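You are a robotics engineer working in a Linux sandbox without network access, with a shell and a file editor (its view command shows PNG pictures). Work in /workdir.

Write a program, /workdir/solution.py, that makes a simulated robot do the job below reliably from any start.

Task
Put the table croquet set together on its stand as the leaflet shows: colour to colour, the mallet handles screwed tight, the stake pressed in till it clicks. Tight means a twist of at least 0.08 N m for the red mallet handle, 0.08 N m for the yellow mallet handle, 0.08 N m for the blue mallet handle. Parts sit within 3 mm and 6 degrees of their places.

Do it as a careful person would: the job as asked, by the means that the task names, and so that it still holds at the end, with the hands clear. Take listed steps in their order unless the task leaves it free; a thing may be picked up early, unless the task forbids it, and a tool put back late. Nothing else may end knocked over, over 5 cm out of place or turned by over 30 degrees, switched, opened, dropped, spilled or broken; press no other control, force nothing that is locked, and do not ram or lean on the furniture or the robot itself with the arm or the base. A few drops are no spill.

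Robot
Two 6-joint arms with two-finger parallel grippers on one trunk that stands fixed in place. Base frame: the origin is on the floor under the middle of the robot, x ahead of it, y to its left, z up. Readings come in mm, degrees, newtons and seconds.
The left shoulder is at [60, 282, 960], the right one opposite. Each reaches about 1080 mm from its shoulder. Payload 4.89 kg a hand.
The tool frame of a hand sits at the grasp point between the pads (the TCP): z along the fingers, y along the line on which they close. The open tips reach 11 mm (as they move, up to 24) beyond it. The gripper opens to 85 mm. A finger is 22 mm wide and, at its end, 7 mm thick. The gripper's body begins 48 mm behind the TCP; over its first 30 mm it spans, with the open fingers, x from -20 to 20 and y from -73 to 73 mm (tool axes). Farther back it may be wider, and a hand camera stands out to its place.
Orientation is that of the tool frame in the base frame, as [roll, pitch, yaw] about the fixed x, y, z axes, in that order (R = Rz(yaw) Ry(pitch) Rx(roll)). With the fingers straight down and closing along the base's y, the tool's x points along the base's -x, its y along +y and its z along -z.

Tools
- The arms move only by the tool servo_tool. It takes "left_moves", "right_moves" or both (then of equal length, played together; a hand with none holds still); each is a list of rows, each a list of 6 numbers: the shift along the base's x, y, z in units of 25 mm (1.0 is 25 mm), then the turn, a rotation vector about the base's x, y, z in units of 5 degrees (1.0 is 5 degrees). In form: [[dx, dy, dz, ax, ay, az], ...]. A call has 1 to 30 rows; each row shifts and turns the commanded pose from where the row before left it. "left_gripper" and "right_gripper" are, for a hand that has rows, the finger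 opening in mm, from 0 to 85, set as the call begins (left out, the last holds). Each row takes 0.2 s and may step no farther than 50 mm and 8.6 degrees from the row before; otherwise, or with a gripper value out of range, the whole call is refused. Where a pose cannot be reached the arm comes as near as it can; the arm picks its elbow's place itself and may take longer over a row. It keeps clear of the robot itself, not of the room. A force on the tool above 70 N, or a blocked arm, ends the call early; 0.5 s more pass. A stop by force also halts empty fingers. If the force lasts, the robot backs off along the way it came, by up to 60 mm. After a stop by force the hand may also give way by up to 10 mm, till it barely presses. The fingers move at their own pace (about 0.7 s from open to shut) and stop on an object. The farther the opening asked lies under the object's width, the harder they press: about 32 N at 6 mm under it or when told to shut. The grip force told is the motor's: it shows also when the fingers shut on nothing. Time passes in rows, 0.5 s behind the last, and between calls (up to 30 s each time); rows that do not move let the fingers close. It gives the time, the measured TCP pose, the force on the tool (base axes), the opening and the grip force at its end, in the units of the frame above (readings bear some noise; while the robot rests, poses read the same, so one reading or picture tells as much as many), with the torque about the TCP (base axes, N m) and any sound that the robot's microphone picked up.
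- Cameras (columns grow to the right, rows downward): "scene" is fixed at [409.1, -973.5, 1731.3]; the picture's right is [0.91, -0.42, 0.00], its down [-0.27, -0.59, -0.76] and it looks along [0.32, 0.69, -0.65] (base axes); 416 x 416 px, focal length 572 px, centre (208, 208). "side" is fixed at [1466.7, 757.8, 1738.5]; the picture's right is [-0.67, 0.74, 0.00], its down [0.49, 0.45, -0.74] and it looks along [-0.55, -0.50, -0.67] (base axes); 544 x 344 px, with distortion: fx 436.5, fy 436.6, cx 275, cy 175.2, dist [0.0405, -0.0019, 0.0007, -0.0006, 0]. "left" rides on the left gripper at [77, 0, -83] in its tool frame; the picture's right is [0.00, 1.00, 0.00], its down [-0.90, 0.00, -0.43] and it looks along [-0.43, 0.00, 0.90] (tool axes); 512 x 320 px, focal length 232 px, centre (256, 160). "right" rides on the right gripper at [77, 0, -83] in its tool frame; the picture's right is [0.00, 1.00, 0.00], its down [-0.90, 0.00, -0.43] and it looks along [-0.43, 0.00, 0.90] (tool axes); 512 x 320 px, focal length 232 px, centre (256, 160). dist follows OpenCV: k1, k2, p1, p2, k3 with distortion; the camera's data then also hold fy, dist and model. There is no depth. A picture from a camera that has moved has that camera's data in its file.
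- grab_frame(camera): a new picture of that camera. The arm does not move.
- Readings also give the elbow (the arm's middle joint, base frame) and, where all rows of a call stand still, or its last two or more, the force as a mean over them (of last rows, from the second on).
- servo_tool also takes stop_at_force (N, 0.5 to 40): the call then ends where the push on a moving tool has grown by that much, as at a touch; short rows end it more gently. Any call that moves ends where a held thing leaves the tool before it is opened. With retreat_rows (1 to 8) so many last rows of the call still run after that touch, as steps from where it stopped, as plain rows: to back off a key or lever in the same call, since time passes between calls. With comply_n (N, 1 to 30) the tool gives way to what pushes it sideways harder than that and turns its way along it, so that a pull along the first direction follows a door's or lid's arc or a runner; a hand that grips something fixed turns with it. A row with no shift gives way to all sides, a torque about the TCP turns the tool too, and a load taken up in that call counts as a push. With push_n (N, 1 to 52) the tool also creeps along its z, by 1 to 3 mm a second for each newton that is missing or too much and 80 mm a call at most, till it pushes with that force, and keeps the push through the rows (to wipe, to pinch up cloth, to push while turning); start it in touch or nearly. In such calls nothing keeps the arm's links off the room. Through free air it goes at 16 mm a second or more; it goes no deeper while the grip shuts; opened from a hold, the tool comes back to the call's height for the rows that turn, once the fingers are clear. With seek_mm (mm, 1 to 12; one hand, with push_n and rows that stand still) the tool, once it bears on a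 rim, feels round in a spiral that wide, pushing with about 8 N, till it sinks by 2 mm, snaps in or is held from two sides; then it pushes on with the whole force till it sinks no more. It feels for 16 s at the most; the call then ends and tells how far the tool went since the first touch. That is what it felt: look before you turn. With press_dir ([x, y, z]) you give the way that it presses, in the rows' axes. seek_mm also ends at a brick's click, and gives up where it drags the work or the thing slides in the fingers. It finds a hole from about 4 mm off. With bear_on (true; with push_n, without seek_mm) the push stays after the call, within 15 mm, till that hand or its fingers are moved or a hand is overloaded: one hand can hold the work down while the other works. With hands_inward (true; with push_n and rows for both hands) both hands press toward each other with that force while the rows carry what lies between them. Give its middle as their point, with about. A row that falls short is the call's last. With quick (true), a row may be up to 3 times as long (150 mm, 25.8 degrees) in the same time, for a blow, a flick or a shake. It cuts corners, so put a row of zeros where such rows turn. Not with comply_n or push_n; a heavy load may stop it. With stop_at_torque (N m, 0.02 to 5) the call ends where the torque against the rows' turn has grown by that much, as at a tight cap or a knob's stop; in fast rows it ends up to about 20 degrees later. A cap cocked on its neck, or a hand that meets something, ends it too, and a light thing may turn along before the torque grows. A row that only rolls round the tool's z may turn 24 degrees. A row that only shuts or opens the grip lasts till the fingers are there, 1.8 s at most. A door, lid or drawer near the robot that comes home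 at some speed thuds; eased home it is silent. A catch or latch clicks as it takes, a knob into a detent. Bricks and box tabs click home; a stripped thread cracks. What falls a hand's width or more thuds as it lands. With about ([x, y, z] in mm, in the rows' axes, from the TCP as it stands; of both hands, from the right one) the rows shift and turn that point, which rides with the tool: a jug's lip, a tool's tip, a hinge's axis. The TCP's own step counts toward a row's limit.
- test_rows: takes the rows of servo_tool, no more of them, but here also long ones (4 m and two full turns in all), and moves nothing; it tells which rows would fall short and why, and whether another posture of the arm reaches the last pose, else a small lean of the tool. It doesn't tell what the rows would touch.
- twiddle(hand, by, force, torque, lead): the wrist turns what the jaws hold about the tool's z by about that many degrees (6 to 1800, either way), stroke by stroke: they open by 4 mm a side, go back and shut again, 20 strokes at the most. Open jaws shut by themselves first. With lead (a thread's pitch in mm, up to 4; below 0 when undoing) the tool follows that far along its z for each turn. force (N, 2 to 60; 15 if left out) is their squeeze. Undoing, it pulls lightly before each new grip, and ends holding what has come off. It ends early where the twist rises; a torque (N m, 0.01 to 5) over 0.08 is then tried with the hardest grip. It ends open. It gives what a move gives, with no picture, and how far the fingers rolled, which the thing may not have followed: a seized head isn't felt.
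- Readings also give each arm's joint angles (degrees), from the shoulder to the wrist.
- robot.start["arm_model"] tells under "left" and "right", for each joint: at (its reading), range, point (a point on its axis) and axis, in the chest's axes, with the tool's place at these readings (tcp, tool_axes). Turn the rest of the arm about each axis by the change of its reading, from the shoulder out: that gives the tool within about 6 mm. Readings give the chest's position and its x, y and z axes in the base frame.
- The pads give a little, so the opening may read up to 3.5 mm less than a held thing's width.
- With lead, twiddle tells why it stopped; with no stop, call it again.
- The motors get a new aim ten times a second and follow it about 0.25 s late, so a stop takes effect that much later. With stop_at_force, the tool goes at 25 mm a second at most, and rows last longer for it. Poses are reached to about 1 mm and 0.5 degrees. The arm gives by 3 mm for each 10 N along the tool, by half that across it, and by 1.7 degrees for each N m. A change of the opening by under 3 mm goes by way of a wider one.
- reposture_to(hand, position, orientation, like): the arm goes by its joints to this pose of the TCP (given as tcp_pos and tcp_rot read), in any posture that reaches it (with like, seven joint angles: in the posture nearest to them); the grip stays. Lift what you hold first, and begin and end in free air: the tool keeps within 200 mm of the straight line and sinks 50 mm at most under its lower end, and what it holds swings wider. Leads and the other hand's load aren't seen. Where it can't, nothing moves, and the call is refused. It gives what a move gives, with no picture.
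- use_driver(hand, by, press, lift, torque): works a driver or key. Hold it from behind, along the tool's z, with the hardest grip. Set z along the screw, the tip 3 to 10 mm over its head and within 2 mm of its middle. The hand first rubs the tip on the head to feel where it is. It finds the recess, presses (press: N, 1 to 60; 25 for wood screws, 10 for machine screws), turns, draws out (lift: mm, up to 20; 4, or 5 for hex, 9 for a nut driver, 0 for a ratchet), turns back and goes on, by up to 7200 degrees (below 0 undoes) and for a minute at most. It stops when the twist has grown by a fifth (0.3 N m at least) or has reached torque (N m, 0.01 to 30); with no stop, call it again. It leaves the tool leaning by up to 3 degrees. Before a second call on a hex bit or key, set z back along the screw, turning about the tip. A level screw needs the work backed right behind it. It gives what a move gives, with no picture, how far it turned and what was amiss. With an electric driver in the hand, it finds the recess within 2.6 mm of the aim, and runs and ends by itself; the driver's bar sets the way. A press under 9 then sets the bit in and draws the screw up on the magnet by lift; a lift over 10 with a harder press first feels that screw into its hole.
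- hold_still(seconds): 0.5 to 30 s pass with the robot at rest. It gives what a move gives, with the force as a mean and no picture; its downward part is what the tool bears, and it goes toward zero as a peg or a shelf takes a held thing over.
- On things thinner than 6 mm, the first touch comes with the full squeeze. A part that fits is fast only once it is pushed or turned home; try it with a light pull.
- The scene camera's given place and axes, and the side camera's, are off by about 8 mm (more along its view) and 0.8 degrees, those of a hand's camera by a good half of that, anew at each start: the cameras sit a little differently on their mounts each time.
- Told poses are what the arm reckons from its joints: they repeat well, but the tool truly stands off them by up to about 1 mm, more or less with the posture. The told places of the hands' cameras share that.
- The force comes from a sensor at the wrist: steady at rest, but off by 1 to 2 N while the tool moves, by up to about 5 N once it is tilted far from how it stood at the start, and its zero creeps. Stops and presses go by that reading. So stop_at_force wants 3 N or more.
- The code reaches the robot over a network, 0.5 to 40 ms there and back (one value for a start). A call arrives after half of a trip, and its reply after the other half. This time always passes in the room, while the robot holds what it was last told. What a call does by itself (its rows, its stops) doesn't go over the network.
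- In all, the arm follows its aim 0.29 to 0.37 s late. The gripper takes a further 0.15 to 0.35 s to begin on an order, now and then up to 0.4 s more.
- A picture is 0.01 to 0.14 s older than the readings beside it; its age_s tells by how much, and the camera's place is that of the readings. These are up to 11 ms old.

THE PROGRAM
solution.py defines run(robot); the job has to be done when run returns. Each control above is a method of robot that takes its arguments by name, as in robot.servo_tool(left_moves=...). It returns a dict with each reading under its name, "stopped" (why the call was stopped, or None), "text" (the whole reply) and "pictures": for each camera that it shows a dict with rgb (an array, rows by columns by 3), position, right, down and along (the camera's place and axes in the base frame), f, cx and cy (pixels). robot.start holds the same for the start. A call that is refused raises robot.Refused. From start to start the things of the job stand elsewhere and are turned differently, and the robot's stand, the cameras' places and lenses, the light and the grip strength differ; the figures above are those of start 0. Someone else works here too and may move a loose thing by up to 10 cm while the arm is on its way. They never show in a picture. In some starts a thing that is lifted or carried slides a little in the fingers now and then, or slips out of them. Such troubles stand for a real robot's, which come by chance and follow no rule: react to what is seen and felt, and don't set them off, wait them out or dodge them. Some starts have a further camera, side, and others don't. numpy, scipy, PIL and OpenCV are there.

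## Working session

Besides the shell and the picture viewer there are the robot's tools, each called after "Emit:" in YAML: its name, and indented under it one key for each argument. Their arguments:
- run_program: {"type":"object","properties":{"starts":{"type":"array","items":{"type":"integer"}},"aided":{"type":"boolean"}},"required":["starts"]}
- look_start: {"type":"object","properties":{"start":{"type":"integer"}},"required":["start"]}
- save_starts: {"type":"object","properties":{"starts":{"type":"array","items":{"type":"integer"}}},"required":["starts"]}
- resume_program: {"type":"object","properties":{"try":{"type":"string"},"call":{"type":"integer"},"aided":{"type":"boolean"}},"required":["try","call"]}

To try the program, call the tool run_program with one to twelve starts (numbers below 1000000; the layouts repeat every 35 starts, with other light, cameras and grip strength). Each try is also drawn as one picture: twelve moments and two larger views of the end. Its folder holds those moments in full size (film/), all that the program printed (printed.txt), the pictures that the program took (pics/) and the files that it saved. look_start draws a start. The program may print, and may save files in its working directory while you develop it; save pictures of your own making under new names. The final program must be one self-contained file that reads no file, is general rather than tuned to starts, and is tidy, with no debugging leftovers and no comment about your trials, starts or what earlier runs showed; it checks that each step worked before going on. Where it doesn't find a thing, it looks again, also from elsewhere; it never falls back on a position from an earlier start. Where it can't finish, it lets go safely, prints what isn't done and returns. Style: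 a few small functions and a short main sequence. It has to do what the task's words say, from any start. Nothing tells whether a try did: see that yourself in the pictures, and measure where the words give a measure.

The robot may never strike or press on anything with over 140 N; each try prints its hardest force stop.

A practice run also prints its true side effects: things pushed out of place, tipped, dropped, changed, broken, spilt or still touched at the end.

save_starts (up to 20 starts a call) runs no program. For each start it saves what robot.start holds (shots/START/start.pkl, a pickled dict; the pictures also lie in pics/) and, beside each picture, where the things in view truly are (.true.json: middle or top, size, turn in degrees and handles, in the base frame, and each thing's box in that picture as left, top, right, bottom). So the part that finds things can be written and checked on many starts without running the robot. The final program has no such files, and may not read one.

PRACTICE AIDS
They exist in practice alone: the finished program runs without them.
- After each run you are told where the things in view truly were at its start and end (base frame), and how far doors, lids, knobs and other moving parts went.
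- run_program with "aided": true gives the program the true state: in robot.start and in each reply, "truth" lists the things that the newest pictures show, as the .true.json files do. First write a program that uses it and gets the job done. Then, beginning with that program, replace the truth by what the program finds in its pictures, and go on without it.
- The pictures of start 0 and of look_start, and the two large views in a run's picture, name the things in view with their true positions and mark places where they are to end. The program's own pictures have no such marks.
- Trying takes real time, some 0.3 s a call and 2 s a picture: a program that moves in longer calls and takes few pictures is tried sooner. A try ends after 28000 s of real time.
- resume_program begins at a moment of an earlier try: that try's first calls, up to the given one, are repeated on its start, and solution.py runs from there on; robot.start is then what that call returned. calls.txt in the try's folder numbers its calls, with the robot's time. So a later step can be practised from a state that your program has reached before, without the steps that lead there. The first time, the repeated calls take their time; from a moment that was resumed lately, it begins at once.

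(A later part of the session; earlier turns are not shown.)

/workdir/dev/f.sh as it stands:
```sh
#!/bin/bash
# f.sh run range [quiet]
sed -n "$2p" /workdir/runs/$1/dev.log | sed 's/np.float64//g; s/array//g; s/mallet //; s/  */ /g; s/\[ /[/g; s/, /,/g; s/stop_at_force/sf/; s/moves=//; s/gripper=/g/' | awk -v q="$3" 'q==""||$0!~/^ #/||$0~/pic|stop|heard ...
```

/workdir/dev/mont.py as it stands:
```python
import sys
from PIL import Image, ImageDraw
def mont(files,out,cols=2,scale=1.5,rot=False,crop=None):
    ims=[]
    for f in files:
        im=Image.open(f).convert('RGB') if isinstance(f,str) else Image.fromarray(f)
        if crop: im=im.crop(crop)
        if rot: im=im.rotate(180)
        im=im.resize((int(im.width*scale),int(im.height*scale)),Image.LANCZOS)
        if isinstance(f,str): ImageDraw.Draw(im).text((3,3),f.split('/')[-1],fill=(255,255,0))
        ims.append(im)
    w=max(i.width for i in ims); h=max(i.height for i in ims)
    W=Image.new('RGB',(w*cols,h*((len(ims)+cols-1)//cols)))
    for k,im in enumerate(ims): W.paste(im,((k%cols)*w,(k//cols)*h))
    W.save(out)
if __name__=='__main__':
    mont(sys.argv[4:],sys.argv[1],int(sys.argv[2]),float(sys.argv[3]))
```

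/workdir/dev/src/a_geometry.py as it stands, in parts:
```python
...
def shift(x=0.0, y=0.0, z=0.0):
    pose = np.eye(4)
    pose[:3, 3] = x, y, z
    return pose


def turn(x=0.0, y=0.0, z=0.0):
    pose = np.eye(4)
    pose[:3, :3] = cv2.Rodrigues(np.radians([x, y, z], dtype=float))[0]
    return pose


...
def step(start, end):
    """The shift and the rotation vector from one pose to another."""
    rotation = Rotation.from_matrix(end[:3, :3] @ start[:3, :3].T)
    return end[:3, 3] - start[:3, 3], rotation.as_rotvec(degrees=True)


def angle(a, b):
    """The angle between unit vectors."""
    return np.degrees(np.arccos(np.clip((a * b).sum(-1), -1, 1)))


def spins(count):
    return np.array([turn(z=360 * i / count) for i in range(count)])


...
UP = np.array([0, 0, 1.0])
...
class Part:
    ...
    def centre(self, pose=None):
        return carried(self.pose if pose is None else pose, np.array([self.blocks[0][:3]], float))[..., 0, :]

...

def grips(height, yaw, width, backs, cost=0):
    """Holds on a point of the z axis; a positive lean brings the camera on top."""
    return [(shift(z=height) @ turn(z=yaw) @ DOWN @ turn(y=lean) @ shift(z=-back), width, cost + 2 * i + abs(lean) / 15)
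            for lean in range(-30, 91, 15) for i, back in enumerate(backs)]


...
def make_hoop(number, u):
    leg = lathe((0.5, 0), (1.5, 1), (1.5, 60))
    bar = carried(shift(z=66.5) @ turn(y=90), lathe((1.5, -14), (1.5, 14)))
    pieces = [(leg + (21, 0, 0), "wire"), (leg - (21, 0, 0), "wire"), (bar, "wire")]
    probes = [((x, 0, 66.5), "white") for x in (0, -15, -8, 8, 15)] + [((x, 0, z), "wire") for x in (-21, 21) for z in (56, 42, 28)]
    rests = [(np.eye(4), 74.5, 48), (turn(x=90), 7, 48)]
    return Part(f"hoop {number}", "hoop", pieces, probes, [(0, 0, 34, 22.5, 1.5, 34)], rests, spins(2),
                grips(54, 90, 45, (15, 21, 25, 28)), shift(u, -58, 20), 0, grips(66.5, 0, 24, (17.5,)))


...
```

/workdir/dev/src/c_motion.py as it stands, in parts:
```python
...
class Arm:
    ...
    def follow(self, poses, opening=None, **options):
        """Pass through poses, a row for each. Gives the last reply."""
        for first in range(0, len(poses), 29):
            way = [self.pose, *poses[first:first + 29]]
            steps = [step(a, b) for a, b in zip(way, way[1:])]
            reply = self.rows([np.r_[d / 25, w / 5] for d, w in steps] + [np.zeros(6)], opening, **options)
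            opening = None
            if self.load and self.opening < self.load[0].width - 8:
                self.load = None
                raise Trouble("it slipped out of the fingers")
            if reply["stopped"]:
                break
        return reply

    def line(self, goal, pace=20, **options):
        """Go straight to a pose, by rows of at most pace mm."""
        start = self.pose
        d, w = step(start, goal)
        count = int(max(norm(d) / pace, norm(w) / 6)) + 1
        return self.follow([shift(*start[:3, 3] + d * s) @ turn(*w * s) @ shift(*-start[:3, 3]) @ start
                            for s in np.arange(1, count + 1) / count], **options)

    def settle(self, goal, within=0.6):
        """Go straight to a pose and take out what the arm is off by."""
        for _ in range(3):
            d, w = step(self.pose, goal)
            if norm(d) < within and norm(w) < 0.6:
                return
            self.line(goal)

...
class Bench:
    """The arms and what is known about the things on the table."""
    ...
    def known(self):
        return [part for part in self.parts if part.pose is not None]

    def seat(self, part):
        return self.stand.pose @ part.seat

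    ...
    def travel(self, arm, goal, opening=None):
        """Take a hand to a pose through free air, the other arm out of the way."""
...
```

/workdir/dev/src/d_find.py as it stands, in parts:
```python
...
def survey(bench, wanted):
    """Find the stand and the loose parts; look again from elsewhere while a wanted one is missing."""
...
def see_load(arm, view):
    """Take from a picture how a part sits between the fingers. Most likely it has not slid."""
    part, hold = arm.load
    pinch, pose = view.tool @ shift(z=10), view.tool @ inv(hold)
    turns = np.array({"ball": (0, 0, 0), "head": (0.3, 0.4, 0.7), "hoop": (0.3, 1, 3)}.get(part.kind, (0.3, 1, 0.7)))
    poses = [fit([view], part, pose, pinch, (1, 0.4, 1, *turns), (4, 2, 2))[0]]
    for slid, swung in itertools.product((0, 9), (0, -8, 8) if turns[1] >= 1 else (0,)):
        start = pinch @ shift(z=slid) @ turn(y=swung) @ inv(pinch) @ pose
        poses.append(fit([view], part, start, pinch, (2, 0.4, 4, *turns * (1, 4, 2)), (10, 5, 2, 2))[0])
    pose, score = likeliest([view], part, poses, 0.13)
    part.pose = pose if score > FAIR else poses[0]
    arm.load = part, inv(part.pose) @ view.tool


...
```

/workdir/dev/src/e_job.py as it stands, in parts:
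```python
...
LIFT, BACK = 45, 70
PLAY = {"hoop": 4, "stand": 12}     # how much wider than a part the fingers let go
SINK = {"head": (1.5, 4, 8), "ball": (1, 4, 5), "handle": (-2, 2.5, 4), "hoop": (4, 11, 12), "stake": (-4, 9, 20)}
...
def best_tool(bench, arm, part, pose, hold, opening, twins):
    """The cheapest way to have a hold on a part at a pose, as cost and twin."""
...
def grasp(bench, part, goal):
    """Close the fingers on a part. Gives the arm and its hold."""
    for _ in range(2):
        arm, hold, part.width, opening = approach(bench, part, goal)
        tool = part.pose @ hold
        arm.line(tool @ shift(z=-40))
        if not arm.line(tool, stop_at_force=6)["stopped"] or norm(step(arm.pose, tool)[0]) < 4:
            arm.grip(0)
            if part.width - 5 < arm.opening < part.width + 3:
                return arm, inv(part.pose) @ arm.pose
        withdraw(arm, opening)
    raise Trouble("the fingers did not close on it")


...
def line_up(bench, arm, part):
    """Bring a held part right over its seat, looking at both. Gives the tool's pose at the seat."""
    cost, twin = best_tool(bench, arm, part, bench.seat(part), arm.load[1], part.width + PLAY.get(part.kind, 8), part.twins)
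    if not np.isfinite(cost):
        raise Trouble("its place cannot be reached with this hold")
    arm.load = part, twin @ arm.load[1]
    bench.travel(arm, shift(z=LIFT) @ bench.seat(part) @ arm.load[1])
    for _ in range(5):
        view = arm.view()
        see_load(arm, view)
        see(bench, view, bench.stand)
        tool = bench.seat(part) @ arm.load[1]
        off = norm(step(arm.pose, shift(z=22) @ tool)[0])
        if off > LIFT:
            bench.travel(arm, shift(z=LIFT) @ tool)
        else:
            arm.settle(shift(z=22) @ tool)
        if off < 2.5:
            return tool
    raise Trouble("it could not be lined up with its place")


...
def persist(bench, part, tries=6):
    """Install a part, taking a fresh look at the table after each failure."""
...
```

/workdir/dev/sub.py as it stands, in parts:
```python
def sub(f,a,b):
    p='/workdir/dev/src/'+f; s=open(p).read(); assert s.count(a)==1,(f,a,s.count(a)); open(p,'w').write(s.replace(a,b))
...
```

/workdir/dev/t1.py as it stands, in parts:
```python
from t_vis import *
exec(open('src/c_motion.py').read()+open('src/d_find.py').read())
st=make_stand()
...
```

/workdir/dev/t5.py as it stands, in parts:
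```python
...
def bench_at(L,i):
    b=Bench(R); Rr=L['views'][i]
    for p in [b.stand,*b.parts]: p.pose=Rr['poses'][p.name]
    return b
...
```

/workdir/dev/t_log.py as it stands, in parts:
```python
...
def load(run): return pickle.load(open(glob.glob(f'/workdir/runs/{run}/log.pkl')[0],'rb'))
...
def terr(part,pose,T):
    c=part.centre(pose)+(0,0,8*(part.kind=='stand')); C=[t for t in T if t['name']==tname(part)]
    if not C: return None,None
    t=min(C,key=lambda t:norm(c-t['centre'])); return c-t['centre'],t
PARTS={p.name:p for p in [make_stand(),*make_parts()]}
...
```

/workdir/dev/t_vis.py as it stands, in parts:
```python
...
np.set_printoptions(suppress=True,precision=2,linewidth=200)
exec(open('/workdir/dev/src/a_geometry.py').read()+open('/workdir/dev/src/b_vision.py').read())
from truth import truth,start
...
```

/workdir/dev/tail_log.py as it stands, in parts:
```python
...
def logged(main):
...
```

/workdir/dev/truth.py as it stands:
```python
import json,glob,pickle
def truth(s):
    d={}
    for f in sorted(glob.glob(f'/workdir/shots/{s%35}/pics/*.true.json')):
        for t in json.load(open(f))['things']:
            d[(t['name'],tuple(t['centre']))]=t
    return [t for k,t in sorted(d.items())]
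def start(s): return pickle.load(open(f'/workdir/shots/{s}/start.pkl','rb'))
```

```bash
cd /workdir/dev; cat > h2.py <<'E'
from t_log import *
import os
for run in sorted(os.path.basename(os.path.dirname(f)) for f in glob.glob('/workdir/runs/02[1-9]*/log.pkl')):
    L=load(run); V=L['views']; line=''
    for i in range(1,len(V)):
        if V[i]['load'] and 'hoop' in V[i]['load'][0] and V[i]['truth']:
            name,hold=V[i]['load']; p=PARTS[name]
            if not V[i-1]['load']:
                h0=hold; line+=f"\n  {name} {V[i]['side'][0]} hold {hold[:3,3].round()} roll {angle(V[i]['tool'][:3,0],V[i-1]['tool'][:3,0]):.0f}:"
            pose=V[i]['tool']@inv(h0); e,t=terr(p,pose,V[i]['truth'])
            dy=(t['yaw']-np.degrees(np.arctan2(pose[1,0],pose[0,0]))+90)%180-90
            line+=f" {dy:.0f}/{t['tilt']}"
    if line: print(run,line)
E
python3 h2.py
```

```text
021_start41 
  hoop 1 r hold [-0. -1. 69.] roll 16: 1/1 1/1
  hoop 1 r hold [ 0. -1. 69.] roll 16: 8/1 9/0 9/3
  hoop 1 r hold [ 0. -4. 72.] roll 13: 6/2 7/1
  hoop 1 r hold [ 0. -4. 71.] roll 12: 5/3 4/2
  hoop 2 r hold [ 0. -1. 69.] roll 14: -1/1 -1/0
  hoop 3 r hold [ 1.  0. 69.] roll 16: 0/2 -0/1
  hoop 3 r hold [ 0.  1. 69.] roll 16: 0/1 0/1
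  hoop 3 r hold [ 0.  0. 69.] roll 16: 1/0 0/1
022_start105 
  hoop 1 r hold [ 0. -4. 68.] roll 19: 0/3 1/2
  hoop 2 r hold [ 0.  0. 75.] roll 19: 1/3 0/2
  hoop 3 r hold [-0. -0. 69.] roll 19: -0/3 -0/2
  hoop 4 r hold [-0. -0. 80.] roll 169: -0/3 -0/2
022_start108 
  hoop 1 r hold [-0. -1. 69.] roll 131: 0/2 -0/2
  hoop 2 r hold [-0. -0. 79.] roll 48: 0/2 1/2
  hoop 3 r hold [ 0.  0. 70.] roll 48: -0/3 -1/2
  hoop 4 r hold [ 0.  0. 79.] roll 131: 1/2 -0/5
023_start112 
  hoop 1 r hold [-0.  5. 69.] roll 114: 0/3 1/1
  hoop 2 r hold [ 0.  5. 75.] roll 58: -0/2 0/3
  hoop 3 r hold [-0. -0. 69.] roll 61: -0/2 -0/2
  hoop 4 r hold [-0.  0. 79.] roll 120: 0/3 -0/3
023_start114 
  hoop 1 r hold [ 1. -4. 68.] roll 2: -0/3 -1/2
  hoop 2 r hold [-0.  0. 75.] roll 2: 0/3 -0/2
  hoop 3 r hold [ 0. -0. 70.] roll 3: -10/3 -10/2
  hoop 4 r hold [ 0.  6. 75.] roll 149: 8/1 8/1 9/4 9/3 10/5 10/5
023_start116 
  hoop 1 r hold [ 0.  4. 69.] roll 125: -0/3 -0/2
  hoop 2 r hold [ 0.  5. 74.] roll 45: -0/3 -1/2 -1/1 -1/1
  hoop 3 r hold [ 0. -0. 69.] roll 47: -0/3 -0/2 0/1 0/1
  hoop 4 r hold [ 0.  0. 79.] roll 133: 1/2 0/3 0/4 1/4
023_start118 
  hoop 1 r hold [-1. -0. 69.] roll 96: 1/2 1/4 1/1 2/1
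  hoop 2 r hold [-0.  1. 80.] roll 97: 1/2 0/2
  hoop 3 r hold [ 0.  0. 69.] roll 96: 0/2 1/2
  hoop 4 r hold [-0.  0. 75.] roll 96: -0/2 -0/2
023_start163 
  hoop 1 r hold [-0.  0. 70.] roll 101: 0/3 -0/2
  hoop 2 r hold [-0.  0. 80.] roll 102: 0/3 0/2
  hoop 3 r hold [-0. -0. 69.] roll 101: -0/2 -0/2
  hoop 4 r hold [ 0. -0. 75.] roll 101: -1/2 -0/2
```

```bash
cd /workdir/dev; cat > p1.py <<'E'
from t5 import *
L=load(sys.argv[1]); i=int(sys.argv[2]); b=bench_at(L,i); p=[x for x in b.parts if x.name==sys.argv[3]][0]
print('stand',b.stand.pose[:3,3],np.degrees(np.arctan2(b.stand.pose[1,0],b.stand.pose[0,0])),'part',p.pose[:3,3],angle(p.pose[:3,2],UP),'seat',b.seat(p)[:3,3])
for q in b.known(): print(q.name,q.centre(),end='; ')
print()
for arm in b.arms:
    for hold,w,c in p.grips:
        t=best_tool(b,arm,p,p.pose,hold,w+8,p.twins)[0]; s=best_tool(b,arm,p,b.seat(p),hold,w+PLAY.get(p.kind,8),p.twins)[0]
        if np.isfinite(t) or np.isfinite(s): print(arm.side,hold[:3,3].round(),'%.1f %.1f'%(t,s),end=' | ')
    print()
E
python3 p1.py 023_start118 105 stake; python3 p1.py 023_start116 $(grep -n "pic" /workdir/runs/023_start116/dev.log | awk -F: '$1<249' | tail -1 | awk '{print $(NF-1)}') "yellow ball";  W=200 ./f.sh 023_start116 246,250;  W=200 ./f.sh 023_start116 38,52 q; W=200 ./f.sh 023_start112 38,56 q | grep -i "red\|FAIL"
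```

```text
stand [737.    1.5 740.3] 6.018390591698836 part [872.2  21.3 765.5] 90.01013973543608 seat [743.2 -56.  762.5]
red mallet head [644.1  42.  773.4]; yellow mallet head [731.6  51.2 773. ]; blue mallet head [819.1  60.3 772.9]; red ball [649.9 -13.5 778.6]; yellow ball [737.4  -4.3 778.1]; blue ball [825.5   5.4 777.6]; red mallet handle [644.8  42.  875.5]; yellow mallet handle [732.1  51.2 875. ]; blue mallet handle [819.8  60.4 874.6]; hoop 1 [639.  -68.5 795. ]; hoop 2 [696.5 -60.2 794.7]; hoop 3 [789.9 -50.  794.2]; hoop 4 [847.8 -44.9 793.9]; stake [818.5  27.2 765.5]; 
left [-6.  0. 96.] inf 4.3 | left [-10.   0. 102.] inf 4.3 | left [-12.   0. 106.] inf 4.3 | left [-14.   0. 109.] inf 4.3 | left [-3.  0. 98.] inf 2.2 | left [ -5.   0. 104.] inf 2.2 | left [ -6.   0. 108.] inf 2.2 | left [ -7.   0. 112.] inf 2.2 | left [-0.  0. 98.] inf 0.1 | left [ -0.   0. 105.] inf 0.1 | left [ -0.   0. 109.] inf 0.1 | left [ -0.   0. 113.] inf 0.1 | left [ 3.  0. 98.] inf 4.0 | left [  5.   0. 104.] inf 4.0 | left [  6.   0. 108.] inf 4.0 | left [  7.   0. 112.] inf 4.0 | left [ 6.  0. 96.] inf 6.6 | left [  9.   0. 102.] inf 6.6 | left [ 11.   0. 106.] inf 6.6 | left [ 13.   0. 109.] inf 6.6 | left [ 8.  0. 94.] inf 11.4 | left [13.  0. 99.] inf 11.4 | left [ 16.   0. 102.] inf 10.0 | left [ 19.   0. 105.] inf 10.1 | left [10.  0. 92.] inf 16.7 | left [16.  0. 96.] inf 16.6 | left [20.  0. 98.] inf 16.6 | left [ 23.   0. 100.] inf 16.5 | left [12.  0. 89.] inf 21.6 | left [18.  0. 91.] inf 21.5 | left [22.  0. 92.] inf 21.5 | left [26.  0. 93.] inf 21.5 | 
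right [-6.  0. 96.] inf 4.3 | right [-10.   0. 102.] inf 4.3 | right [-12.   0. 106.] inf 4.3 | right [-14.   0. 109.] inf 4.3 | right [-3.  0. 98.] inf 2.2 | right [ -5.   0. 104.] inf 2.2 | right [ -6.   0. 108.] inf 2.2 | right [ -7.   0. 112.] inf 2.2 | right [-0.  0. 98.] inf 0.1 | right [ -0.   0. 105.] inf 0.1 | right [ -0.   0. 109.] inf 0.1 | right [ -0.   0. 113.] inf 0.1 | right [ 3.  0. 98.] inf 3.0 | right [  5.   0. 104.] inf 3.1 | right [  6.   0. 108.] inf 3.1 | right [  7.   0. 112.] inf 3.1 | right [ 6.  0. 96.] inf 5.8 | right [  9.   0. 102.] inf 5.8 | right [ 11.   0. 106.] inf 5.8 | right [ 13.   0. 109.] inf 5.8 | right [ 8.  0. 94.] inf 8.0 | right [13.  0. 99.] inf 7.9 | right [ 16.   0. 102.] inf 7.9 | right [ 19.   0. 105.] inf 7.9 | right [10.  0. 92.] inf 13.4 | right [16.  0. 96.] inf 14.1 | right [20.  0. 98.] inf 14.6 | right [ 23.   0. 100.] inf 15.0 | right [12.  0. 89.] inf 21.2 | right [18.  0. 91.] inf 19.5 | right [22.  0. 92.] inf 19.5 | right [26.  0. 93.] inf 19.4 | 
stand [783.5  30.9 739.6] -178.70271921715795 part [701.6  95.3 756.3] 0.0 seat [783.2  36.9 777.6]
red mallet head [872.7 -17.2 772.8]; yellow mallet head [784.3 -19.3 772.5]; blue mallet head [696.4 -21.6 772.3]; red ball [871.2  38.9 777.8]; yellow ball [701.6  95.3 756.3]; blue ball [868.3 486.6 763.2]; red mallet handle [ 915.5 -322.6  849. ]; yellow mallet handle [ 916.4 -202.2  849. ]; blue mallet handle [ 915.8 -262.8  849. ]; hoop 1 [ 802.7 -236.7  782. ]; hoop 2 [ 802.4 -347.3  782. ]; hoop 3 [ 727.  -346.8  782. ]; hoop 4 [585.6 600.4 782. ]; stake [ 915.2 -382.9  803. ]; 
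left [-0.  0. 13.] inf 2.6 | left [-0.  0. 18.] inf 0.3 | 
right [-0.  0. 13.] inf 2.5 | right [-0.  0. 18.] inf 0.2 | 
in_seat red ball [0.9] [-0.1 -0.1 -0. ] lean -0.0 at [871. 39. 778.] err [-0.5 -0.1 -0.3] 
===== install yellow ball real 398
plan TROUBLE no grip both takes and places it []
FAILED no grip both takes and places it
===== survey real 399

calibrate right [3.1 -1.7 0.4] [0.25,-0.17,0.31] [2.7s]
search red head [0.39,0.23,0.55,0.23,0.32,0.51] [688. 271. 760.] tilt 0 
search yellow head [0.34,0.74,0.38,0.37,0.72,0.19] [824. 294. 760.] tilt 0 
search blue head [0.33,0.57,0.33,0.63,0.22,0.25] [925. 314. 759.] tilt 9 
search red handle [0.84,0.31,0.25,0.24,0.17,0.21] [916. -323. 849.] tilt 0 
search yellow handle [0.9,0.16,0.17,0.19,0.2,0.18] [916. -202. 849.] tilt 0 
search blue handle [0.21,0.27,0.68,0.2,0.22,0.24] [916. -262. 849.] tilt 0 
search red ball [0.89,0.86,0.13,0.89,0.12,0.11] [817. 119. 756.] tilt 0 
search yellow ball [0.8,0.2,0.78,0.12,0.19,0.78] [702. 95. 756.] tilt 0 
search blue ball [0.95,0.92,0.94,0.15,0.93] [869. 487. 762.] tilt 0 
search hoop 1 [0.48,0.63,0.56,0.55,0.55,0.47] [583. 592. 782.] tilt 0 
search hoop 2 [0.56,0.55,0.55,0.47,0.17,0.26] [802. -347. 782.] tilt 0 
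search hoop 3 [0.55,0.55,0.47,0.17,0.26,0.22] [727. -347. 782.] tilt 0 
search hoop 4 [0.55,0.47,0.17,0.26,0.22,0.27] [803. -237. 782.] tilt 0 
search stake [0.65,0.23,0.26,0.15,0.12,0.21] [915. -383. 803.] tilt 0 

search red head [0.36,0.46,0.33,0.49,0.51,0.42] [619. 497. 776.] tilt 90 
search red handle [0.0,0.86,0.29,0.31,0.29,0.21] [865. -271. 849.] tilt 0 
search red ball [0.96,0.58,0.18,0.95,0.96,0.4] [883. 334. 764.] tilt 0 
===== install red head real 87
FAILED no grip both takes and places it
```

```bash
cd /workdir/dev; grep -n "best_slide\|see stand\|=====\|yellow ball" /workdir/runs/023_start116/dev.log | head -60 | sed 's/np.float64//g; s/array//g; s/mallet //; s/  */ /g' | cut -c1-130; python3 - <<'E'
import sys; sys.path.insert(0,'/workdir/dev')
from t_log import *
L=load('023_start116'); last={}
for i,v in enumerate(L['views']):
    for t in v['truth'] or []:
        if t['name'] in('yellow croquet ball','croquet stand'):
            c=np.array(t['centre'])
            if t['name'] not in last or norm(c-last[t['name']])>3: print(i,t['name'],c,t['yaw']); last[t['name']]=c
E
```

```text
1:===== survey real 1
46:search yellow ball [0.8, 0.2, 0.78, 0.12, 0.19, 0.78] [702. 95. 756.] tilt 0 
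53:===== install red head real 74
54:===== survey real 74
77:search yellow ball [0.82, 0.2, 0.78, 0.18, 0.83, 0.12] [702. 95. 755.] tilt 0 
84:best_slide (([-45., 15., 0.]), ([ 0., 0., -9.])) 
88:see stand [0.86] at [831. -32. 758.] err [ 0.7 -1.9 0. ] dyaw 0.3 
99:see stand [0.84] at [785. -16. 758.] err [ 0.4 -1.4 -0.2] dyaw 0.3 
112:see stand [0.85] at [784. -16. 758.] err [-0.8 -0.6 -0.2] dyaw 0.5 
116:see stand [0.83] at [784. -15. 758.] err [-0.7 -0.2 -0.2] dyaw 0.4 
122:see stand [0.86] at [785. -15. 758.] err [-0.5 0.1 -0.2] dyaw 0.3 
124:===== install yellow head real 190
136:see stand [0.81] at [784. -15. 758.] err [-0.8 0.1 -0.2] dyaw 0.5 
140:see stand [0.81] at [784. -15. 758.] err [-0.7 -0.1 -0.2] dyaw 0.4 
145:see stand [0.82] at [784. -15. 758.] err [-0.8 0.1 -0.2] dyaw 0.4 
147:===== install blue head real 225
163:see stand [0.78] at [785. -15. 758.] err [-0.2 -0.1 -0.2] dyaw 0.3 
167:see stand [0.72] at [785. -15. 758.] err [-0.2 -0.1 -0.2] dyaw 0.3 
172:see stand [0.85] at [785. -15. 758.] err [-0. 0.1 -0.2] dyaw 0.3 
174:===== install red ball real 264
175:===== survey real 264
196:search yellow ball [0.82, 0.8, 0.81, 0.59, 0.2, 0.8] [702. 95. 756.] tilt 0 
203:best_slide (([ 0., 45., 0.]), ([0., 0., 9.])) 
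207:see stand [0.84] at [785. -16. 758.] err [ 0.3 -1.2 0. ] dyaw 0.3 
218:see stand [0.84] at [785. 30. 758.] err [ 0.9 -2.2 -0.4] dyaw 0.2 
236:see stand [0.8] at [783. 31. 758.] err [-0.6 -1.1 -0.4] dyaw 0.4 
240:see stand [0.83] at [783. 31. 758.] err [-0.6 -1.1 -0.4] dyaw 0.3 
245:see stand [0.78] at [784. 31. 758.] err [-0.4 -1.3 -0.4] dyaw 0.4 
247:===== install yellow ball real 398
250:===== survey real 399
270:search yellow ball [0.86, 0.66, 0.84, 0.85, 0.21, 0.18] [702. 123. 756.] tilt 0 
277:===== install yellow ball real 445
278:plan yellow ball left hold [ 0. 0. 13.] z [-0.0, -0.0, -1.0] w 32 o 50 
281:see yellow ball [0.98] at [702. 123. 756.] err [-1.1 0.1 -0. ] 
289:see stand [0.81] at [784. 31. 758.] err [-0.3 -1. 0. ] dyaw 0.3 
293:see stand [0.85] at [784. 31. 758.] err [-0.5 -1. 0. ] dyaw 0.2 
298:see stand [0.82] at [783. 31. 758.] err [-0.6 -1.1 0. ] dyaw 0.3 
299:in_seat yellow ball [0.9] [ 0.1 -0.2 -0.1] lean -0.0 at [783. 37. 778.] err [-0.9 -0.9 -0.1] 
300:===== install blue ball real 483
312:see stand [0.83] at [784. 31. 758.] err [ 0.2 -1.2 0. ] dyaw 0.2 
318:see stand [0.78] at [784. 31. 758.] err [ 0.3 -1.3 0. ] dyaw 0.2 
326:see stand [0.83] at [784. 31. 758.] err [ 0. -1.1 0. ] dyaw 0.2 
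328:===== install red handle real 518
329:===== survey real 518
353:best_slide (([ 15., -45., 0.]), ([ 0., 0., -45.])) 
357:see stand [0.84] at [784. 31. 758.] err [ 0. -0.9 0. ] dyaw 0.3 
368:see stand [0.85] at [799. -13. 758.] err [-1.1 -0.3 -0.3] dyaw 0.3 
381:see stand [0.82] at [801. -14. 758.] err [ 0.5 -1.1 -0.3] dyaw 0.4 
385:see stand [0.8] at [800. -14. 758.] err [ 0.3 -1.2 -0.3] dyaw 0.4 
391:see stand [0.86] at [800. -15. 758.] err [-0.1 -1.7 -0.3] dyaw 0.2 
399:see stand [0.85] at [800. -15. 758.] err [ 0.1 -1.9 -0.3] dyaw 0.2 
401:===== install yellow handle real 800
413:see stand [0.89] at [801. -14. 758.] err [ 0.6 -1.1 -0.3] dyaw 0.3 
417:see stand [0.86] at [801. -14. 758.] err [ 0.6 -1.2 -0.3] dyaw 0.4 
423:see stand [0.85] at [800. -15. 758.] err [-0. -1.8 -0.3] dyaw 0.2 
431:see stand [0.83] at [800. -15. 758.] err [-0.2 -1.6 -0.3] dyaw 0.2 
433:===== install blue handle real 955
445:see stand [0.79] at [800. -14. 758.] err [ 0.4 -1.4 -0.3] dyaw 0.3 
450:see stand [0.8] at [800. -14. 758.] err [ 0.5 -1.2 -0.3] dyaw 0.3 
459:see stand [0.85] at [800. -15. 758.] err [-0.1 -1.5 -0.3] dyaw 0.2 
0 croquet stand [830. -30. 758.] -179.0
0 yellow croquet ball [702.  95. 756.] 8.0
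17 croquet stand [785. -15. 758.] 172.0
38 croquet stand [784.  32. 758.] -179.0
38 yellow croquet ball [703. 123. 756.] -12.0
51 yellow croquet ball [784.  39. 823.] 50.0
52 yellow croquet ball [784.  38. 800.] 50.0
53 yellow croquet ball [784.  38. 778.] 49.0
65 croquet stand [800. -13. 758.] 136.0
65 yellow croquet ball [804.  -9. 778.] 6.0
```

```bash
cd /workdir/dev; cp -r src src_bak2; cat sub.py; python3 - <<'E'
from sub import *
sub('src/a_geometry.py','''    return Part(f"hoop {number}", "hoop", pieces, probes, [(0, 0, 34, 22.5, 1.5, 34)], rests, spins(2),
                grips(54, 90, 45, (15, 21, 25, 28)), shift(u, -58, 20), 0, grips(66.5, 0, 24, (17.5,)))''',
'''    holds = [(shift(z=66.5) @ turn(x=side) @ hold, width, cost + abs(side) / 15)
             for hold, width, cost in grips(0, 0, 3, (10,), leans=(-15, 0, 15, 30)) for side in range(-30, 31, 15)]
    return Part(f"hoop {number}", "hoop", pieces, probes, [(0, 0, 34, 22.5, 1.5, 34)], rests, spins(2),
                holds, shift(u, -58, 20), 0, grips(66.5, 0, 24, (17.5,)))''')
sub('src/a_geometry.py','def grips(height, yaw, width, backs, cost=0):','def grips(height, yaw, width, backs, cost=0, leans=range(-30, 91, 15)):')
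sub('src/a_geometry.py','for lean in range(-30, 91, 15) for i, back','for lean in leans for i, back')
sub('src/c_motion.py','self.opening < self.load[0].width - 8','self.opening < 0.5 * self.load[0].width')
sub('src/e_job.py','if part.width - 5 < arm.opening < part.width + 3:','if max(part.width - 5, 1) < arm.opening < part.width + 3:')
sub('src/e_job.py','PLAY = {"hoop": 4, "stand": 12}','PLAY = {"hoop": 18, "stand": 12}')
sub('src/d_find.py','"hoop": (0.3, 1, 3)}','"hoop": (3, 0.3, 0.3)}')
sub('src/e_job.py','''        off = norm(step(arm.pose, shift(z=22) @ tool)[0])
        if off > LIFT:
            bench.travel(arm, shift(z=LIFT) @ tool)
        else:
            arm.settle(shift(z=22) @ tool)
        if off < 2.5:
            return tool
''','''        off = max(map(norm, step(arm.pose, shift(z=LIFT) @ tool)))
        if off < 3:
            return tool
        if off > 20:
            bench.travel(arm, shift(z=LIFT) @ tool)
        else:
            arm.line(shift(z=LIFT) @ tool)
''')
E
cat > tail_only.py <<'E'
def _only(robot):
    bench = Bench(robot)
    survey(bench, bench.parts)
    for part in bench.parts:
        if part.kind in _KINDS: persist(bench, part)
_KINDS = ('hoop',)
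run = logged(_only)
E
python3 build.py tail_log.py tail_job.py tail_only.py; cat k1.py
```

```text
def sub(f,a,b):
    p='/workdir/dev/src/'+f; s=open(p).read(); assert s.count(a)==1,(f,a,s.count(a)); open(p,'w').write(s.replace(a,b))
def block(f,start,end,new):
    p='/workdir/dev/src/'+f; s=open(p).read(); i=s.index(start); j=s.index(end,i+1) if end else len(s); open(p,'w').write(s[:i]+new+s[j:])
1249 lines
# kinematic dry run of the whole job on true layouts
from t5 import *
from truth import truth
def setup(s):
    class R2: start=start(s)
    b=Bench(R2); b.s=s; b.tools={a.side:a.pose for a in b.arms}; T=truth(s); hoops=[t for t in T if t['name']=='wire hoop']
    st=[t for t in T if t['name']=='croquet stand'][0]; b.stand.pose=shift(*st['centre'][:2],740)@turn(z=st['yaw'])
    hoops.sort(key=lambda t:norm(np.array(t['centre'])-st['centre']))
    for p in b.parts:
        C=hoops[:1] if p.kind=='hoop' else [t for t in T if t['name']==tname(p)]
        if p.kind=='hoop': hoops=hoops[1:]
        if C: p.pose=shift(*C[0]['centre'])@turn(z=C[0]['yaw'])@shift(*-np.array(p.blocks[0][:3])); b.walls=np.maximum(b.walls,p.centre()[:2]+(40,70))
    b.boards=[t for t in T if 'board' in t['name']]
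    for a in b.arms: put(a,a.home)
    return b
def put(a,pose,o=None):
    a.readings[a.side+'_tcp_pos']=pose[:3,3]; a.readings[a.side+'_tcp_rot']=Rotation.from_matrix(pose[:3,:3]).as_euler('xyz',degrees=True)
    if o is not None: a.readings[a.side+'_opening']=o
def room(b):
    g=table_grid(5)
    if not hasattr(b,'free0'):
        P=start(b.s)['pictures']; V=[]
        for k,pic in P.items():
            if k=='side': continue
            V.append(View(pic,b.tools[k] if k in b.tools else shift(0,0,3000),85,np.eye(4)))
        b.free0=np.max([sample(v.paint['table']*v.open,v.project(g)) for v in V],0)>0.5
        b.free0|=over(b.stand.pose,g,25)
        b.free0|=(abs(g[...,1]-b.stand.pose[1,3])<260)&(g[...,0]<950)&(g[...,0]>595)&~b.wood(V,g)
        for p in b.parts[:6]:
            if p.pose is not None and p.centre()[2]<757: b.free0|=norm(g[...,:2]-p.centre()[:2],axis=-1)<55
        b.free0&=(g[...,0]>590)&(g[...,0]<b.walls[0])
        for t in b.boards: b.free0&=~(abs(carried(inv(shift(*t['centre'])@turn(z=t['yaw'])),g)[...,:2])<np.array(sorted(t['size'][:2])[::-1])/2+3).all(-1)
    free=b.free0.copy()
    for p in b.known():
        if not p.mounted: free&=~(abs(carried(inv(p.pose),g)[...,:2])<np.array(p.blocks[0][3:5])+8).all(-1)
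    free|=over(b.stand.pose,g,12)
    free=cv2.morphologyEx(np.uint8(free),cv2.MORPH_CLOSE,np.ones((3,3),np.uint8))
    b.room=5*cv2.distanceTransform(np.pad(np.uint8(free),1),cv2.DIST_L2,5)[1:-1,1:-1]
Bench.wood=lambda self,V,g: np.max([sample(v.paint['wood']*v.open,v.project(g+(0,0,6))) for v in V],0)>0.5
def fake_travel(self,arm,goal,opening=None):
    if norm(goal[:3,3]-arm.home[:3,3])>1 and self.apart(arm,fold(between(arm.unfold(arm.pose),arm.unfold(goal)))).min()<100: self.park(self.other(arm))
    self.route(arm,goal,max(min(arm.opening,opening if opening is not None else 99),opening or 0)); put(arm,goal,opening)
Bench.travel=fake_travel
def dry(s):
    t0=time.process_time(); b=setup(s); out=[]; S0=b.stand.pose
    for p in b.parts:
        if p.pose is None: out.append(p.name+'?'); continue
        try:
            parts=[o for o in b.known() if not o.mounted and p.kind in (o.kind,'handle')]
            W_=lambda:max(overreach(b,o,b.stand.pose[None])[0] for o in parts); w=W_()
            if w>=0.8:
                room(b); W=best_slide(b,parts)
                if len(W):
                    arm,hold,_,o=plan(b,b.stand,W[-1]); d,r=step(b.stand.pose,W[-1]); b.set_stand(W[-1])
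                    out.append('SLIDE@%s(%.1f>%.1f %d,%d,%d)'%(p.kind,w,W_(),d[0],d[1],r[2]))
                else: out.append('NOSLIDE@%s(%.1f)'%(p.kind,w))
            arm,hold,p.width,o=plan(b,p,b.seat(p)); lean=angle(-hold[:3,2],UP)
            b.travel(arm,p.pose@hold@shift(z=-BACK),o); arm.load=p,hold; put(arm,shift(z=LIFT)@p.pose@hold,p.width)
            c,tw=best_tool(b,arm,p,b.seat(p),hold,p.width+PLAY.get(p.kind,8),p.twins); arm.load=p,tw@hold
            b.travel(arm,shift(z=LIFT)@b.seat(p)@tw@hold); arm.load=None; put(arm,b.seat(p)@tw@hold@shift(z=-BACK)); p.pose=b.seat(p); p.mounted=p.done=True
            if lean>31 or c>14: out.append('%s%s:l%d c%d'%(p.name[0],p.kind[:4],round(lean),c))
            if p.kind in('handle','hoop','stake'): hover(b,p)
        except Trouble as e: out.append(f'FAIL {p.name}: {e}'); p.pose=b.seat(p); p.mounted=p.done=True; b.left.load=b.right.load=None
    try:
        for p in b.parts[9:13]: hover(b,p)
        m=b.stand.pose[:3,3]+60*UP
        for yaw in(-75,75): a=b.nearest_arm(m); b.travel(a,b.viewpoint(a,m,300,yaw))
    except Trouble as e: out.append(f'FAIL end {e}')
    print(s,*out,'T%d'%(time.process_time()-t0),flush=True)
if __name__=='__main__':
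    for s in map(int,sys.argv[1:]): dry(s)Traceback (most recent call last):
  File "<stdin>", line 2, in <module>
  File "/workdir/dev/sub.py", line 2, in sub
    p='/workdir/dev/src/'+f; s=open(p).read(); assert s.count(a)==1,(f,a,s.count(a)); open(p,'w').write(s.replace(a,b))
                               ~~~~^^^
FileNotFoundError: [Errno 2] No such file or directory: '/workdir/dev/src/src/a_geometry.py'
```

Emit:
run_program:
  starts: [114,116]
  aided: true

```text
start 114: the program ran to its end; ended at 485 s after 242 calls; force stops 0; side effects: none; picture: runs/024_start114/film.png
truly, at the start (base frame, mm): croquet stand middle [861.0, 108.0, 758.0], turned 90.0 degrees; red mallet head middle [680.0, 294.0, 753.0], turned -23.0 degrees; red croquet ball middle [647.0, 617.0, 756.0], turned 115.0 degrees; yellow mallet head middle [613.0, 502.0, 758.0], turned -100.0 degrees; yellow croquet ball middle [725.0, 138.0, 756.0], turned 130.0 degrees; blue mallet head middle [650.0, 215.0, 753.0], turned -135.0 degrees; blue croquet ball middle [750.0, 522.0, 764.0], turned -42.0 degrees; wire hoop middle [677.0, -127.0, 782.0], turned -92.0 degrees; wire hoop middle [752.0, -130.0, 782.0], turned -92.0 degrees; wire hoop middle [673.0, -237.0, 782.0], turned -92.0 degrees; wire hoop middle [748.0, -240.0, 782.0], turned -92.0 degrees; red mallet handle middle [860.0, -219.0, 849.0], turned -92.0 degrees; yellow mallet handle middle [865.0, -99.0, 849.0], turned -92.0 degrees; blue mallet handle middle [862.0, -159.0, 849.0], turned -92.0 degrees; striped stake middle [858.0, -279.0, 803.0], turned -92.0 degrees; croquet parts board middle [775.0, 470.0, 746.0], turned -90.0 degrees
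truly, at the end (base frame, mm): croquet stand middle [834.0, 73.0, 758.0], turned 89.0 degrees; red mallet head middle [680.0, 294.0, 753.0], turned -23.0 degrees; red croquet ball middle [647.0, 617.0, 756.0], turned 115.0 degrees; yellow mallet head middle [613.0, 502.0, 758.0], turned -100.0 degrees; yellow croquet ball middle [725.0, 138.0, 756.0], turned 130.0 degrees; blue mallet head middle [650.0, 215.0, 753.0], turned -135.0 degrees; blue croquet ball middle [750.0, 522.0, 764.0], turned -42.0 degrees; wire hoop middle [677.0, -127.0, 782.0], turned -92.0 degrees; wire hoop middle [889.0, -32.0, 794.0], turned -80.0 degrees; wire hoop middle [673.0, -237.0, 782.0], turned -92.0 degrees; wire hoop middle [748.0, -240.0, 782.0], turned -92.0 degrees; red mallet handle middle [860.0, -219.0, 849.0], turned -92.0 degrees; yellow mallet handle middle [865.0, -99.0, 849.0], turned -92.0 degrees; blue mallet handle middle [862.0, -159.0, 849.0], turned -92.0 degrees; striped stake middle [858.0, -279.0, 803.0], turned -92.0 degrees; croquet parts board middle [771.0, -186.0, 751.0], turned -92.0 degrees
hoop 1: it did not go in
hoop 1: it did not go in
hoop 1: it does not sit in its place
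hoop 1: the fingers did not close on it
ABORT the fingers did not close on it
During handling of the above exception, another exception occurred:

Traceback (most recent call last):
  File "solution.py", line 1187, in run
    try: main(Spy(robot))
         ~~~~^^^^^^^^^^^^
  File "solution.py", line 1247, in _only
    if part.kind in _KINDS: persist(bench, part)
                            ~~~~~~~^^^^^^^^^^^^^
  File "solution.py", line 1122, in persist
    return install(bench, part)
  File "solution.py", line 1236, in g
    if len(_fails) >= _MAXFAIL: print('ABORT', e); raise _Abort()
                                                   ^^^^^^^^^^^^^^
<run_path>._Abort

start 116: the program ran to its end; ended at 465 s after 257 calls; force stops 0; side effects: none; picture: runs/024_start116/film.png
truly, at the start (base frame, mm): croquet stand middle [830.0, -30.0, 758.0], turned -179.0 degrees; red mallet head middle [689.0, 271.0, 761.0], turned -78.0 degrees; red croquet ball middle [817.0, 119.0, 756.0], turned 17.0 degrees; yellow mallet head middle [824.0, 295.0, 761.0], turned 95.0 degrees; yellow croquet ball middle [702.0, 95.0, 756.0], turned 8.0 degrees; blue mallet head middle [926.0, 315.0, 761.0], turned -138.0 degrees; blue croquet ball middle [868.0, 486.0, 764.0], turned 14.0 degrees; wire hoop middle [729.0, -235.0, 782.0], turned -90.0 degrees; wire hoop middle [804.0, -235.0, 782.0], turned -90.0 degrees; wire hoop middle [728.0, -345.0, 782.0], turned -90.0 degrees; wire hoop middle [803.0, -345.0, 782.0], turned -90.0 degrees; red mallet handle middle [915.0, -320.0, 849.0], turned -90.0 degrees; yellow mallet handle middle [915.0, -200.0, 849.0], turned -90.0 degrees; blue mallet handle middle [915.0, -260.0, 849.0], turned -90.0 degrees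; striped stake middle [915.0, -380.0, 803.0], turned -90.0 degrees; croquet parts board middle [828.0, 367.0, 746.0], turned -90.0 degrees
truly, at the end (base frame, mm): croquet stand middle [785.0, -59.0, 758.0], turned 172.0 degrees; red mallet head middle [689.0, 271.0, 761.0], turned -78.0 degrees; red croquet ball middle [817.0, 119.0, 756.0], turned 17.0 degrees; yellow mallet head middle [824.0, 295.0, 761.0], turned 95.0 degrees; yellow croquet ball middle [702.0, 95.0, 756.0], turned 8.0 degrees; blue mallet head middle [926.0, 315.0, 761.0], turned -138.0 degrees; blue croquet ball middle [868.0, 486.0, 764.0], turned 14.0 degrees; wire hoop middle [688.0, 14.0, 794.0], turned -8.0 degrees; wire hoop middle [896.0, -15.0, 794.0], turned -8.0 degrees; wire hoop middle [746.0, 5.0, 794.0], turned -8.0 degrees; wire hoop middle [838.0, -9.0, 794.0], turned -8.0 degrees; red mallet handle middle [914.0, -320.0, 849.0], turned -90.0 degrees; yellow mallet handle middle [914.0, -200.0, 849.0], turned -90.0 degrees; blue mallet handle middle [914.0, -260.0, 849.0], turned -90.0 degrees; striped stake middle [914.0, -380.0, 803.0], turned -90.0 degrees; croquet parts board middle [824.0, -290.0, 751.0], turned -90.0 degrees
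truly, parts that move: kettle switch turns from 0 (shut) to 14 (open) degrees: 0 at the start, 0 to 0 on the way, 0 at the end
hoop 2: it did not go in
hoop 2: it did not go in
hoop 4: the hoop is not where it was
hoop 4: it did not go in
```

```bash
cd /workdir/dev; python3 - <<'E'
from sub import *
sub('a_geometry.py','''    return Part(f"hoop {number}", "hoop", pieces, probes, [(0, 0, 34, 22.5, 1.5, 34)], rests, spins(2),
                grips(54, 90, 45, (15, 21, 25, 28)), shift(u, -58, 20), 0, grips(66.5, 0, 24, (17.5,)))''',
'''    holds = [(shift(z=66.5) @ turn(x=side) @ hold, width, cost + abs(side) / 15)
             for hold, width, cost in grips(0, 0, 3, (10,), leans=(-15, 0, 15, 30)) for side in range(-30, 31, 15)]
    return Part(f"hoop {number}", "hoop", pieces, probes, [(0, 0, 34, 22.5, 1.5, 34)], rests, spins(2),
                holds, shift(u, -58, 20), 0, grips(66.5, 0, 24, (17.5,)))''')
sub('a_geometry.py','def grips(height, yaw, width, backs, cost=0):','def grips(height, yaw, width, backs, cost=0, leans=range(-30, 91, 15)):')
sub('a_geometry.py','for lean in range(-30, 91, 15) for i, back','for lean in leans for i, back')
sub('c_motion.py','self.opening < self.load[0].width - 8','self.opening < 0.5 * self.load[0].width')
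sub('e_job.py','if part.width - 5 < arm.opening < part.width + 3:','if max(part.width - 5, 1) < arm.opening < part.width + 3:')
sub('e_job.py','PLAY = {"hoop": 4, "stand": 12}','PLAY = {"hoop": 18, "stand": 12}')
sub('d_find.py','"hoop": (0.3, 1, 3)}','"hoop": (3, 0.3, 0.3)}')
sub('e_job.py','''        off = norm(step(arm.pose, shift(z=22) @ tool)[0])
        if off > LIFT:
            bench.travel(arm, shift(z=LIFT) @ tool)
        else:
            arm.settle(shift(z=22) @ tool)
        if off < 2.5:
            return tool
''','''        off = max(map(norm, step(arm.pose, shift(z=LIFT) @ tool)))
        if off < 3:
            return tool
        if off > 20:
            bench.travel(arm, shift(z=LIFT) @ tool)
        else:
            arm.line(shift(z=LIFT) @ tool)
''')
E
python3 build.py tail_log.py tail_job.py tail_only.py; python3 k1.py 9 11; W=200 ./f.sh 024_start114 50,140 q | grep "see_load\|plan\|FAIL\|see hoop" | head -30
```

```text
1251 lines
9 SLIDE@handle(3.1>2.0 -45,-15,-26) NOSLIDE@handle(2.0) NOSLIDE@handle(2.0) NOSLIDE@hoop(2.0) NOSLIDE@hoop(2.0) NOSLIDE@hoop(2.0) NOSLIDE@hoop(2.0) FAIL stake: there is no clear way for the arm T57
11 SLIDE@head(0.9>0.3 -75,0,0) SLIDE@handle(0.9>0.5 15,30,-26) T52
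plan stand left hold [0. 50. 45.] z [-0.0,0.0,-1.0] w 35.6 o 53.6 
plan hoop 1 right hold [-0. -10.5 72.2] z [0.0,0.5,-0.87] w 45 o 63 
see hoop 1 [0.7] at [751. -131. 782.] err [-1.1 -1. 0. ] tilt 0.0/2 dyaw -0.5 
see_load [0.22] at [891. -27. 839.] err [-0.1 -0.9 0.3] tilt 1.4/3 dyaw 0.4 hold [0.2 11.1 72.4] 
see_load [0.39] at [889. -28. 817.] err [0.3 -0.6 -0.5] tilt 0.2/3 dyaw -7.2 hold [-0. 11.2 72.8] 
see_load [0.28] at [889. -29. 840.] err [0.7 -0.9 -0.5] tilt 1.5/2 dyaw -4.7 hold [0.1 11.3 72.7] 
see_load [0.31] at [888. -28. 816.] err [0.5 -0.4 -0.6] tilt 0.9/2 dyaw -4.6 hold [-0.1 11.3 72.6] 
see_load [0.32] at [889. -28. 840.] err [1.3 -1. -0.7] tilt 0.7/2 dyaw -3.5 hold [-0.2 11.3 72.7] 
```

Emit:
run_program:
  starts: [114,116]
  aided: true

```text
start 114: the program ran to its end; ended at 393 s after 182 calls; force stops 0; side effects: none; picture: runs/025_start114/film.png
truly, at the start (base frame, mm): croquet stand middle [861.0, 108.0, 758.0], turned 90.0 degrees; red mallet head middle [680.0, 294.0, 753.0], turned -23.0 degrees; red croquet ball middle [647.0, 617.0, 756.0], turned 115.0 degrees; yellow mallet head middle [613.0, 502.0, 758.0], turned -100.0 degrees; yellow croquet ball middle [725.0, 138.0, 756.0], turned 130.0 degrees; blue mallet head middle [650.0, 215.0, 753.0], turned -135.0 degrees; blue croquet ball middle [750.0, 522.0, 764.0], turned -42.0 degrees; wire hoop middle [677.0, -127.0, 782.0], turned -92.0 degrees; wire hoop middle [752.0, -130.0, 782.0], turned -92.0 degrees; wire hoop middle [673.0, -237.0, 782.0], turned -92.0 degrees; wire hoop middle [748.0, -240.0, 782.0], turned -92.0 degrees; red mallet handle middle [860.0, -219.0, 849.0], turned -92.0 degrees; yellow mallet handle middle [865.0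, -99.0, 849.0], turned -92.0 degrees; blue mallet handle middle [862.0, -159.0, 849.0], turned -92.0 degrees; striped stake middle [858.0, -279.0, 803.0], turned -92.0 degrees; croquet parts board middle [775.0, 470.0, 746.0], turned -90.0 degrees
truly, at the end (base frame, mm): croquet stand middle [894.0, 216.0, 758.0], turned 108.0 degrees; red mallet head middle [680.0, 294.0, 753.0], turned -23.0 degrees; red croquet ball middle [647.0, 617.0, 756.0], turned 115.0 degrees; yellow mallet head middle [606.0, 504.0, 757.0], turned -92.0 degrees; yellow croquet ball middle [725.0, 138.0, 756.0], turned 130.0 degrees; blue mallet head middle [650.0, 215.0, 753.0], turned -135.0 degrees; blue croquet ball middle [745.0, 529.0, 764.0], turned -40.0 degrees; wire hoop middle [765.0, 247.0, 742.0], turned -149.0 degrees; wire hoop middle [980.0, 133.0, 794.0], turned -72.0 degrees; wire hoop middle [917.0, 297.0, 762.0], turned 159.0 degrees; wire hoop middle [966.0, 190.0, 794.0], turned -72.0 degrees; red mallet handle middle [813.0, -101.0, 761.0], turned -75.0 degrees; yellow mallet handle middle [1095.0, -104.0, 748.0], turned -91.0 degrees; blue mallet handle middle [813.0, -85.0, 764.0], turned -73.0 degrees; striped stake middle [884.0, -117.0, 810.0], turned -155.0 degrees; croquet parts board middle [770.0, 481.0, 746.0], turned -87.0 degrees
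hoop 3: the stand is not where it was
hoop 3: it does not sit in its place
hoop 3: no grip both takes and places it
hoop 3: no grip both takes and places it
ABORT no grip both takes and places it
During handling of the above exception, another exception occurred:

Traceback (most recent call last):
  File "solution.py", line 1189, in run
    try: main(Spy(robot))
         ~~~~^^^^^^^^^^^^
  File "solution.py", line 1249, in _only
    if part.kind in _KINDS: persist(bench, part)
                            ~~~~~~~^^^^^^^^^^^^^
  File "solution.py", line 1124, in persist
    return install(bench, part)
  File "solution.py", line 1238, in g
    if len(_fails) >= _MAXFAIL: print('ABORT', e); raise _Abort()
                                                   ^^^^^^^^^^^^^^
<run_path>._Abort

start 116: the program ran to its end; ended at 291 s after 116 calls; force stops 0; side effects: none; picture: runs/025_start116/film.png
truly, at the start (base frame, mm): croquet stand middle [830.0, -30.0, 758.0], turned -179.0 degrees; red mallet head middle [689.0, 271.0, 761.0], turned -78.0 degrees; red croquet ball middle [817.0, 119.0, 756.0], turned 17.0 degrees; yellow mallet head middle [824.0, 295.0, 761.0], turned 95.0 degrees; yellow croquet ball middle [702.0, 95.0, 756.0], turned 8.0 degrees; blue mallet head middle [926.0, 315.0, 761.0], turned -138.0 degrees; blue croquet ball middle [868.0, 486.0, 764.0], turned 14.0 degrees; wire hoop middle [729.0, -235.0, 782.0], turned -90.0 degrees; wire hoop middle [804.0, -235.0, 782.0], turned -90.0 degrees; wire hoop middle [728.0, -345.0, 782.0], turned -90.0 degrees; wire hoop middle [803.0, -345.0, 782.0], turned -90.0 degrees; red mallet handle middle [915.0, -320.0, 849.0], turned -90.0 degrees; yellow mallet handle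 middle [915.0, -200.0, 849.0], turned -90.0 degrees; blue mallet handle middle [915.0, -260.0, 849.0], turned -90.0 degrees; striped stake middle [915.0, -380.0, 803.0], turned -90.0 degrees; croquet parts board middle [828.0, 367.0, 746.0], turned -90.0 degrees
truly, at the end (base frame, mm): croquet stand middle [785.0, -14.0, 758.0], turned 172.0 degrees; red mallet head middle [689.0, 271.0, 761.0], turned -78.0 degrees; red croquet ball middle [817.0, 119.0, 756.0], turned 17.0 degrees; yellow mallet head middle [824.0, 295.0, 761.0], turned 95.0 degrees; yellow croquet ball middle [702.0, 95.0, 756.0], turned 8.0 degrees; blue mallet head middle [926.0, 315.0, 761.0], turned -138.0 degrees; blue croquet ball middle [868.0, 486.0, 764.0], turned 14.0 degrees; wire hoop middle [737.0, -234.0, 782.0], turned -91.0 degrees; wire hoop middle [913.0, 41.0, 757.0], turned -18.0 degrees; wire hoop middle [736.0, -344.0, 782.0], turned -91.0 degrees; wire hoop middle [815.0, -345.0, 782.0], turned -91.0 degrees; red mallet handle middle [923.0, -321.0, 849.0], turned -91.0 degrees; yellow mallet handle middle [924.0, -201.0, 849.0], turned -90.0 degrees; blue mallet handle middle [924.0, -261.0, 849.0], turned -90.0 degrees; striped stake middle [923.0, -381.0, 803.0], turned -91.0 degrees; croquet parts board middle [828.0, 367.0, 746.0], turned -90.0 degrees
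hoop 1: no grip both takes and places it
hoop 1: it does not sit in its place
hoop 1: no grip both takes and places it
hoop 1: no grip both takes and places it
ABORT no grip both takes and places it
During handling of the above exception, another exception occurred:

Traceback (most recent call last):
  File "solution.py", line 1189, in run
    try: main(Spy(robot))
         ~~~~^^^^^^^^^^^^
  File "solution.py", line 1249, in _only
    if part.kind in _KINDS: persist(bench, part)
                            ~~~~~~~^^^^^^^^^^^^^
  File "solution.py", line 1124, in persist
    return install(bench, part)
  File "solution.py", line 1238, in g
    if len(_fails) >= _MAXFAIL: print('ABORT', e); raise _Abort()
                                                   ^^^^^^^^^^^^^^
<run_path>._Abort
```

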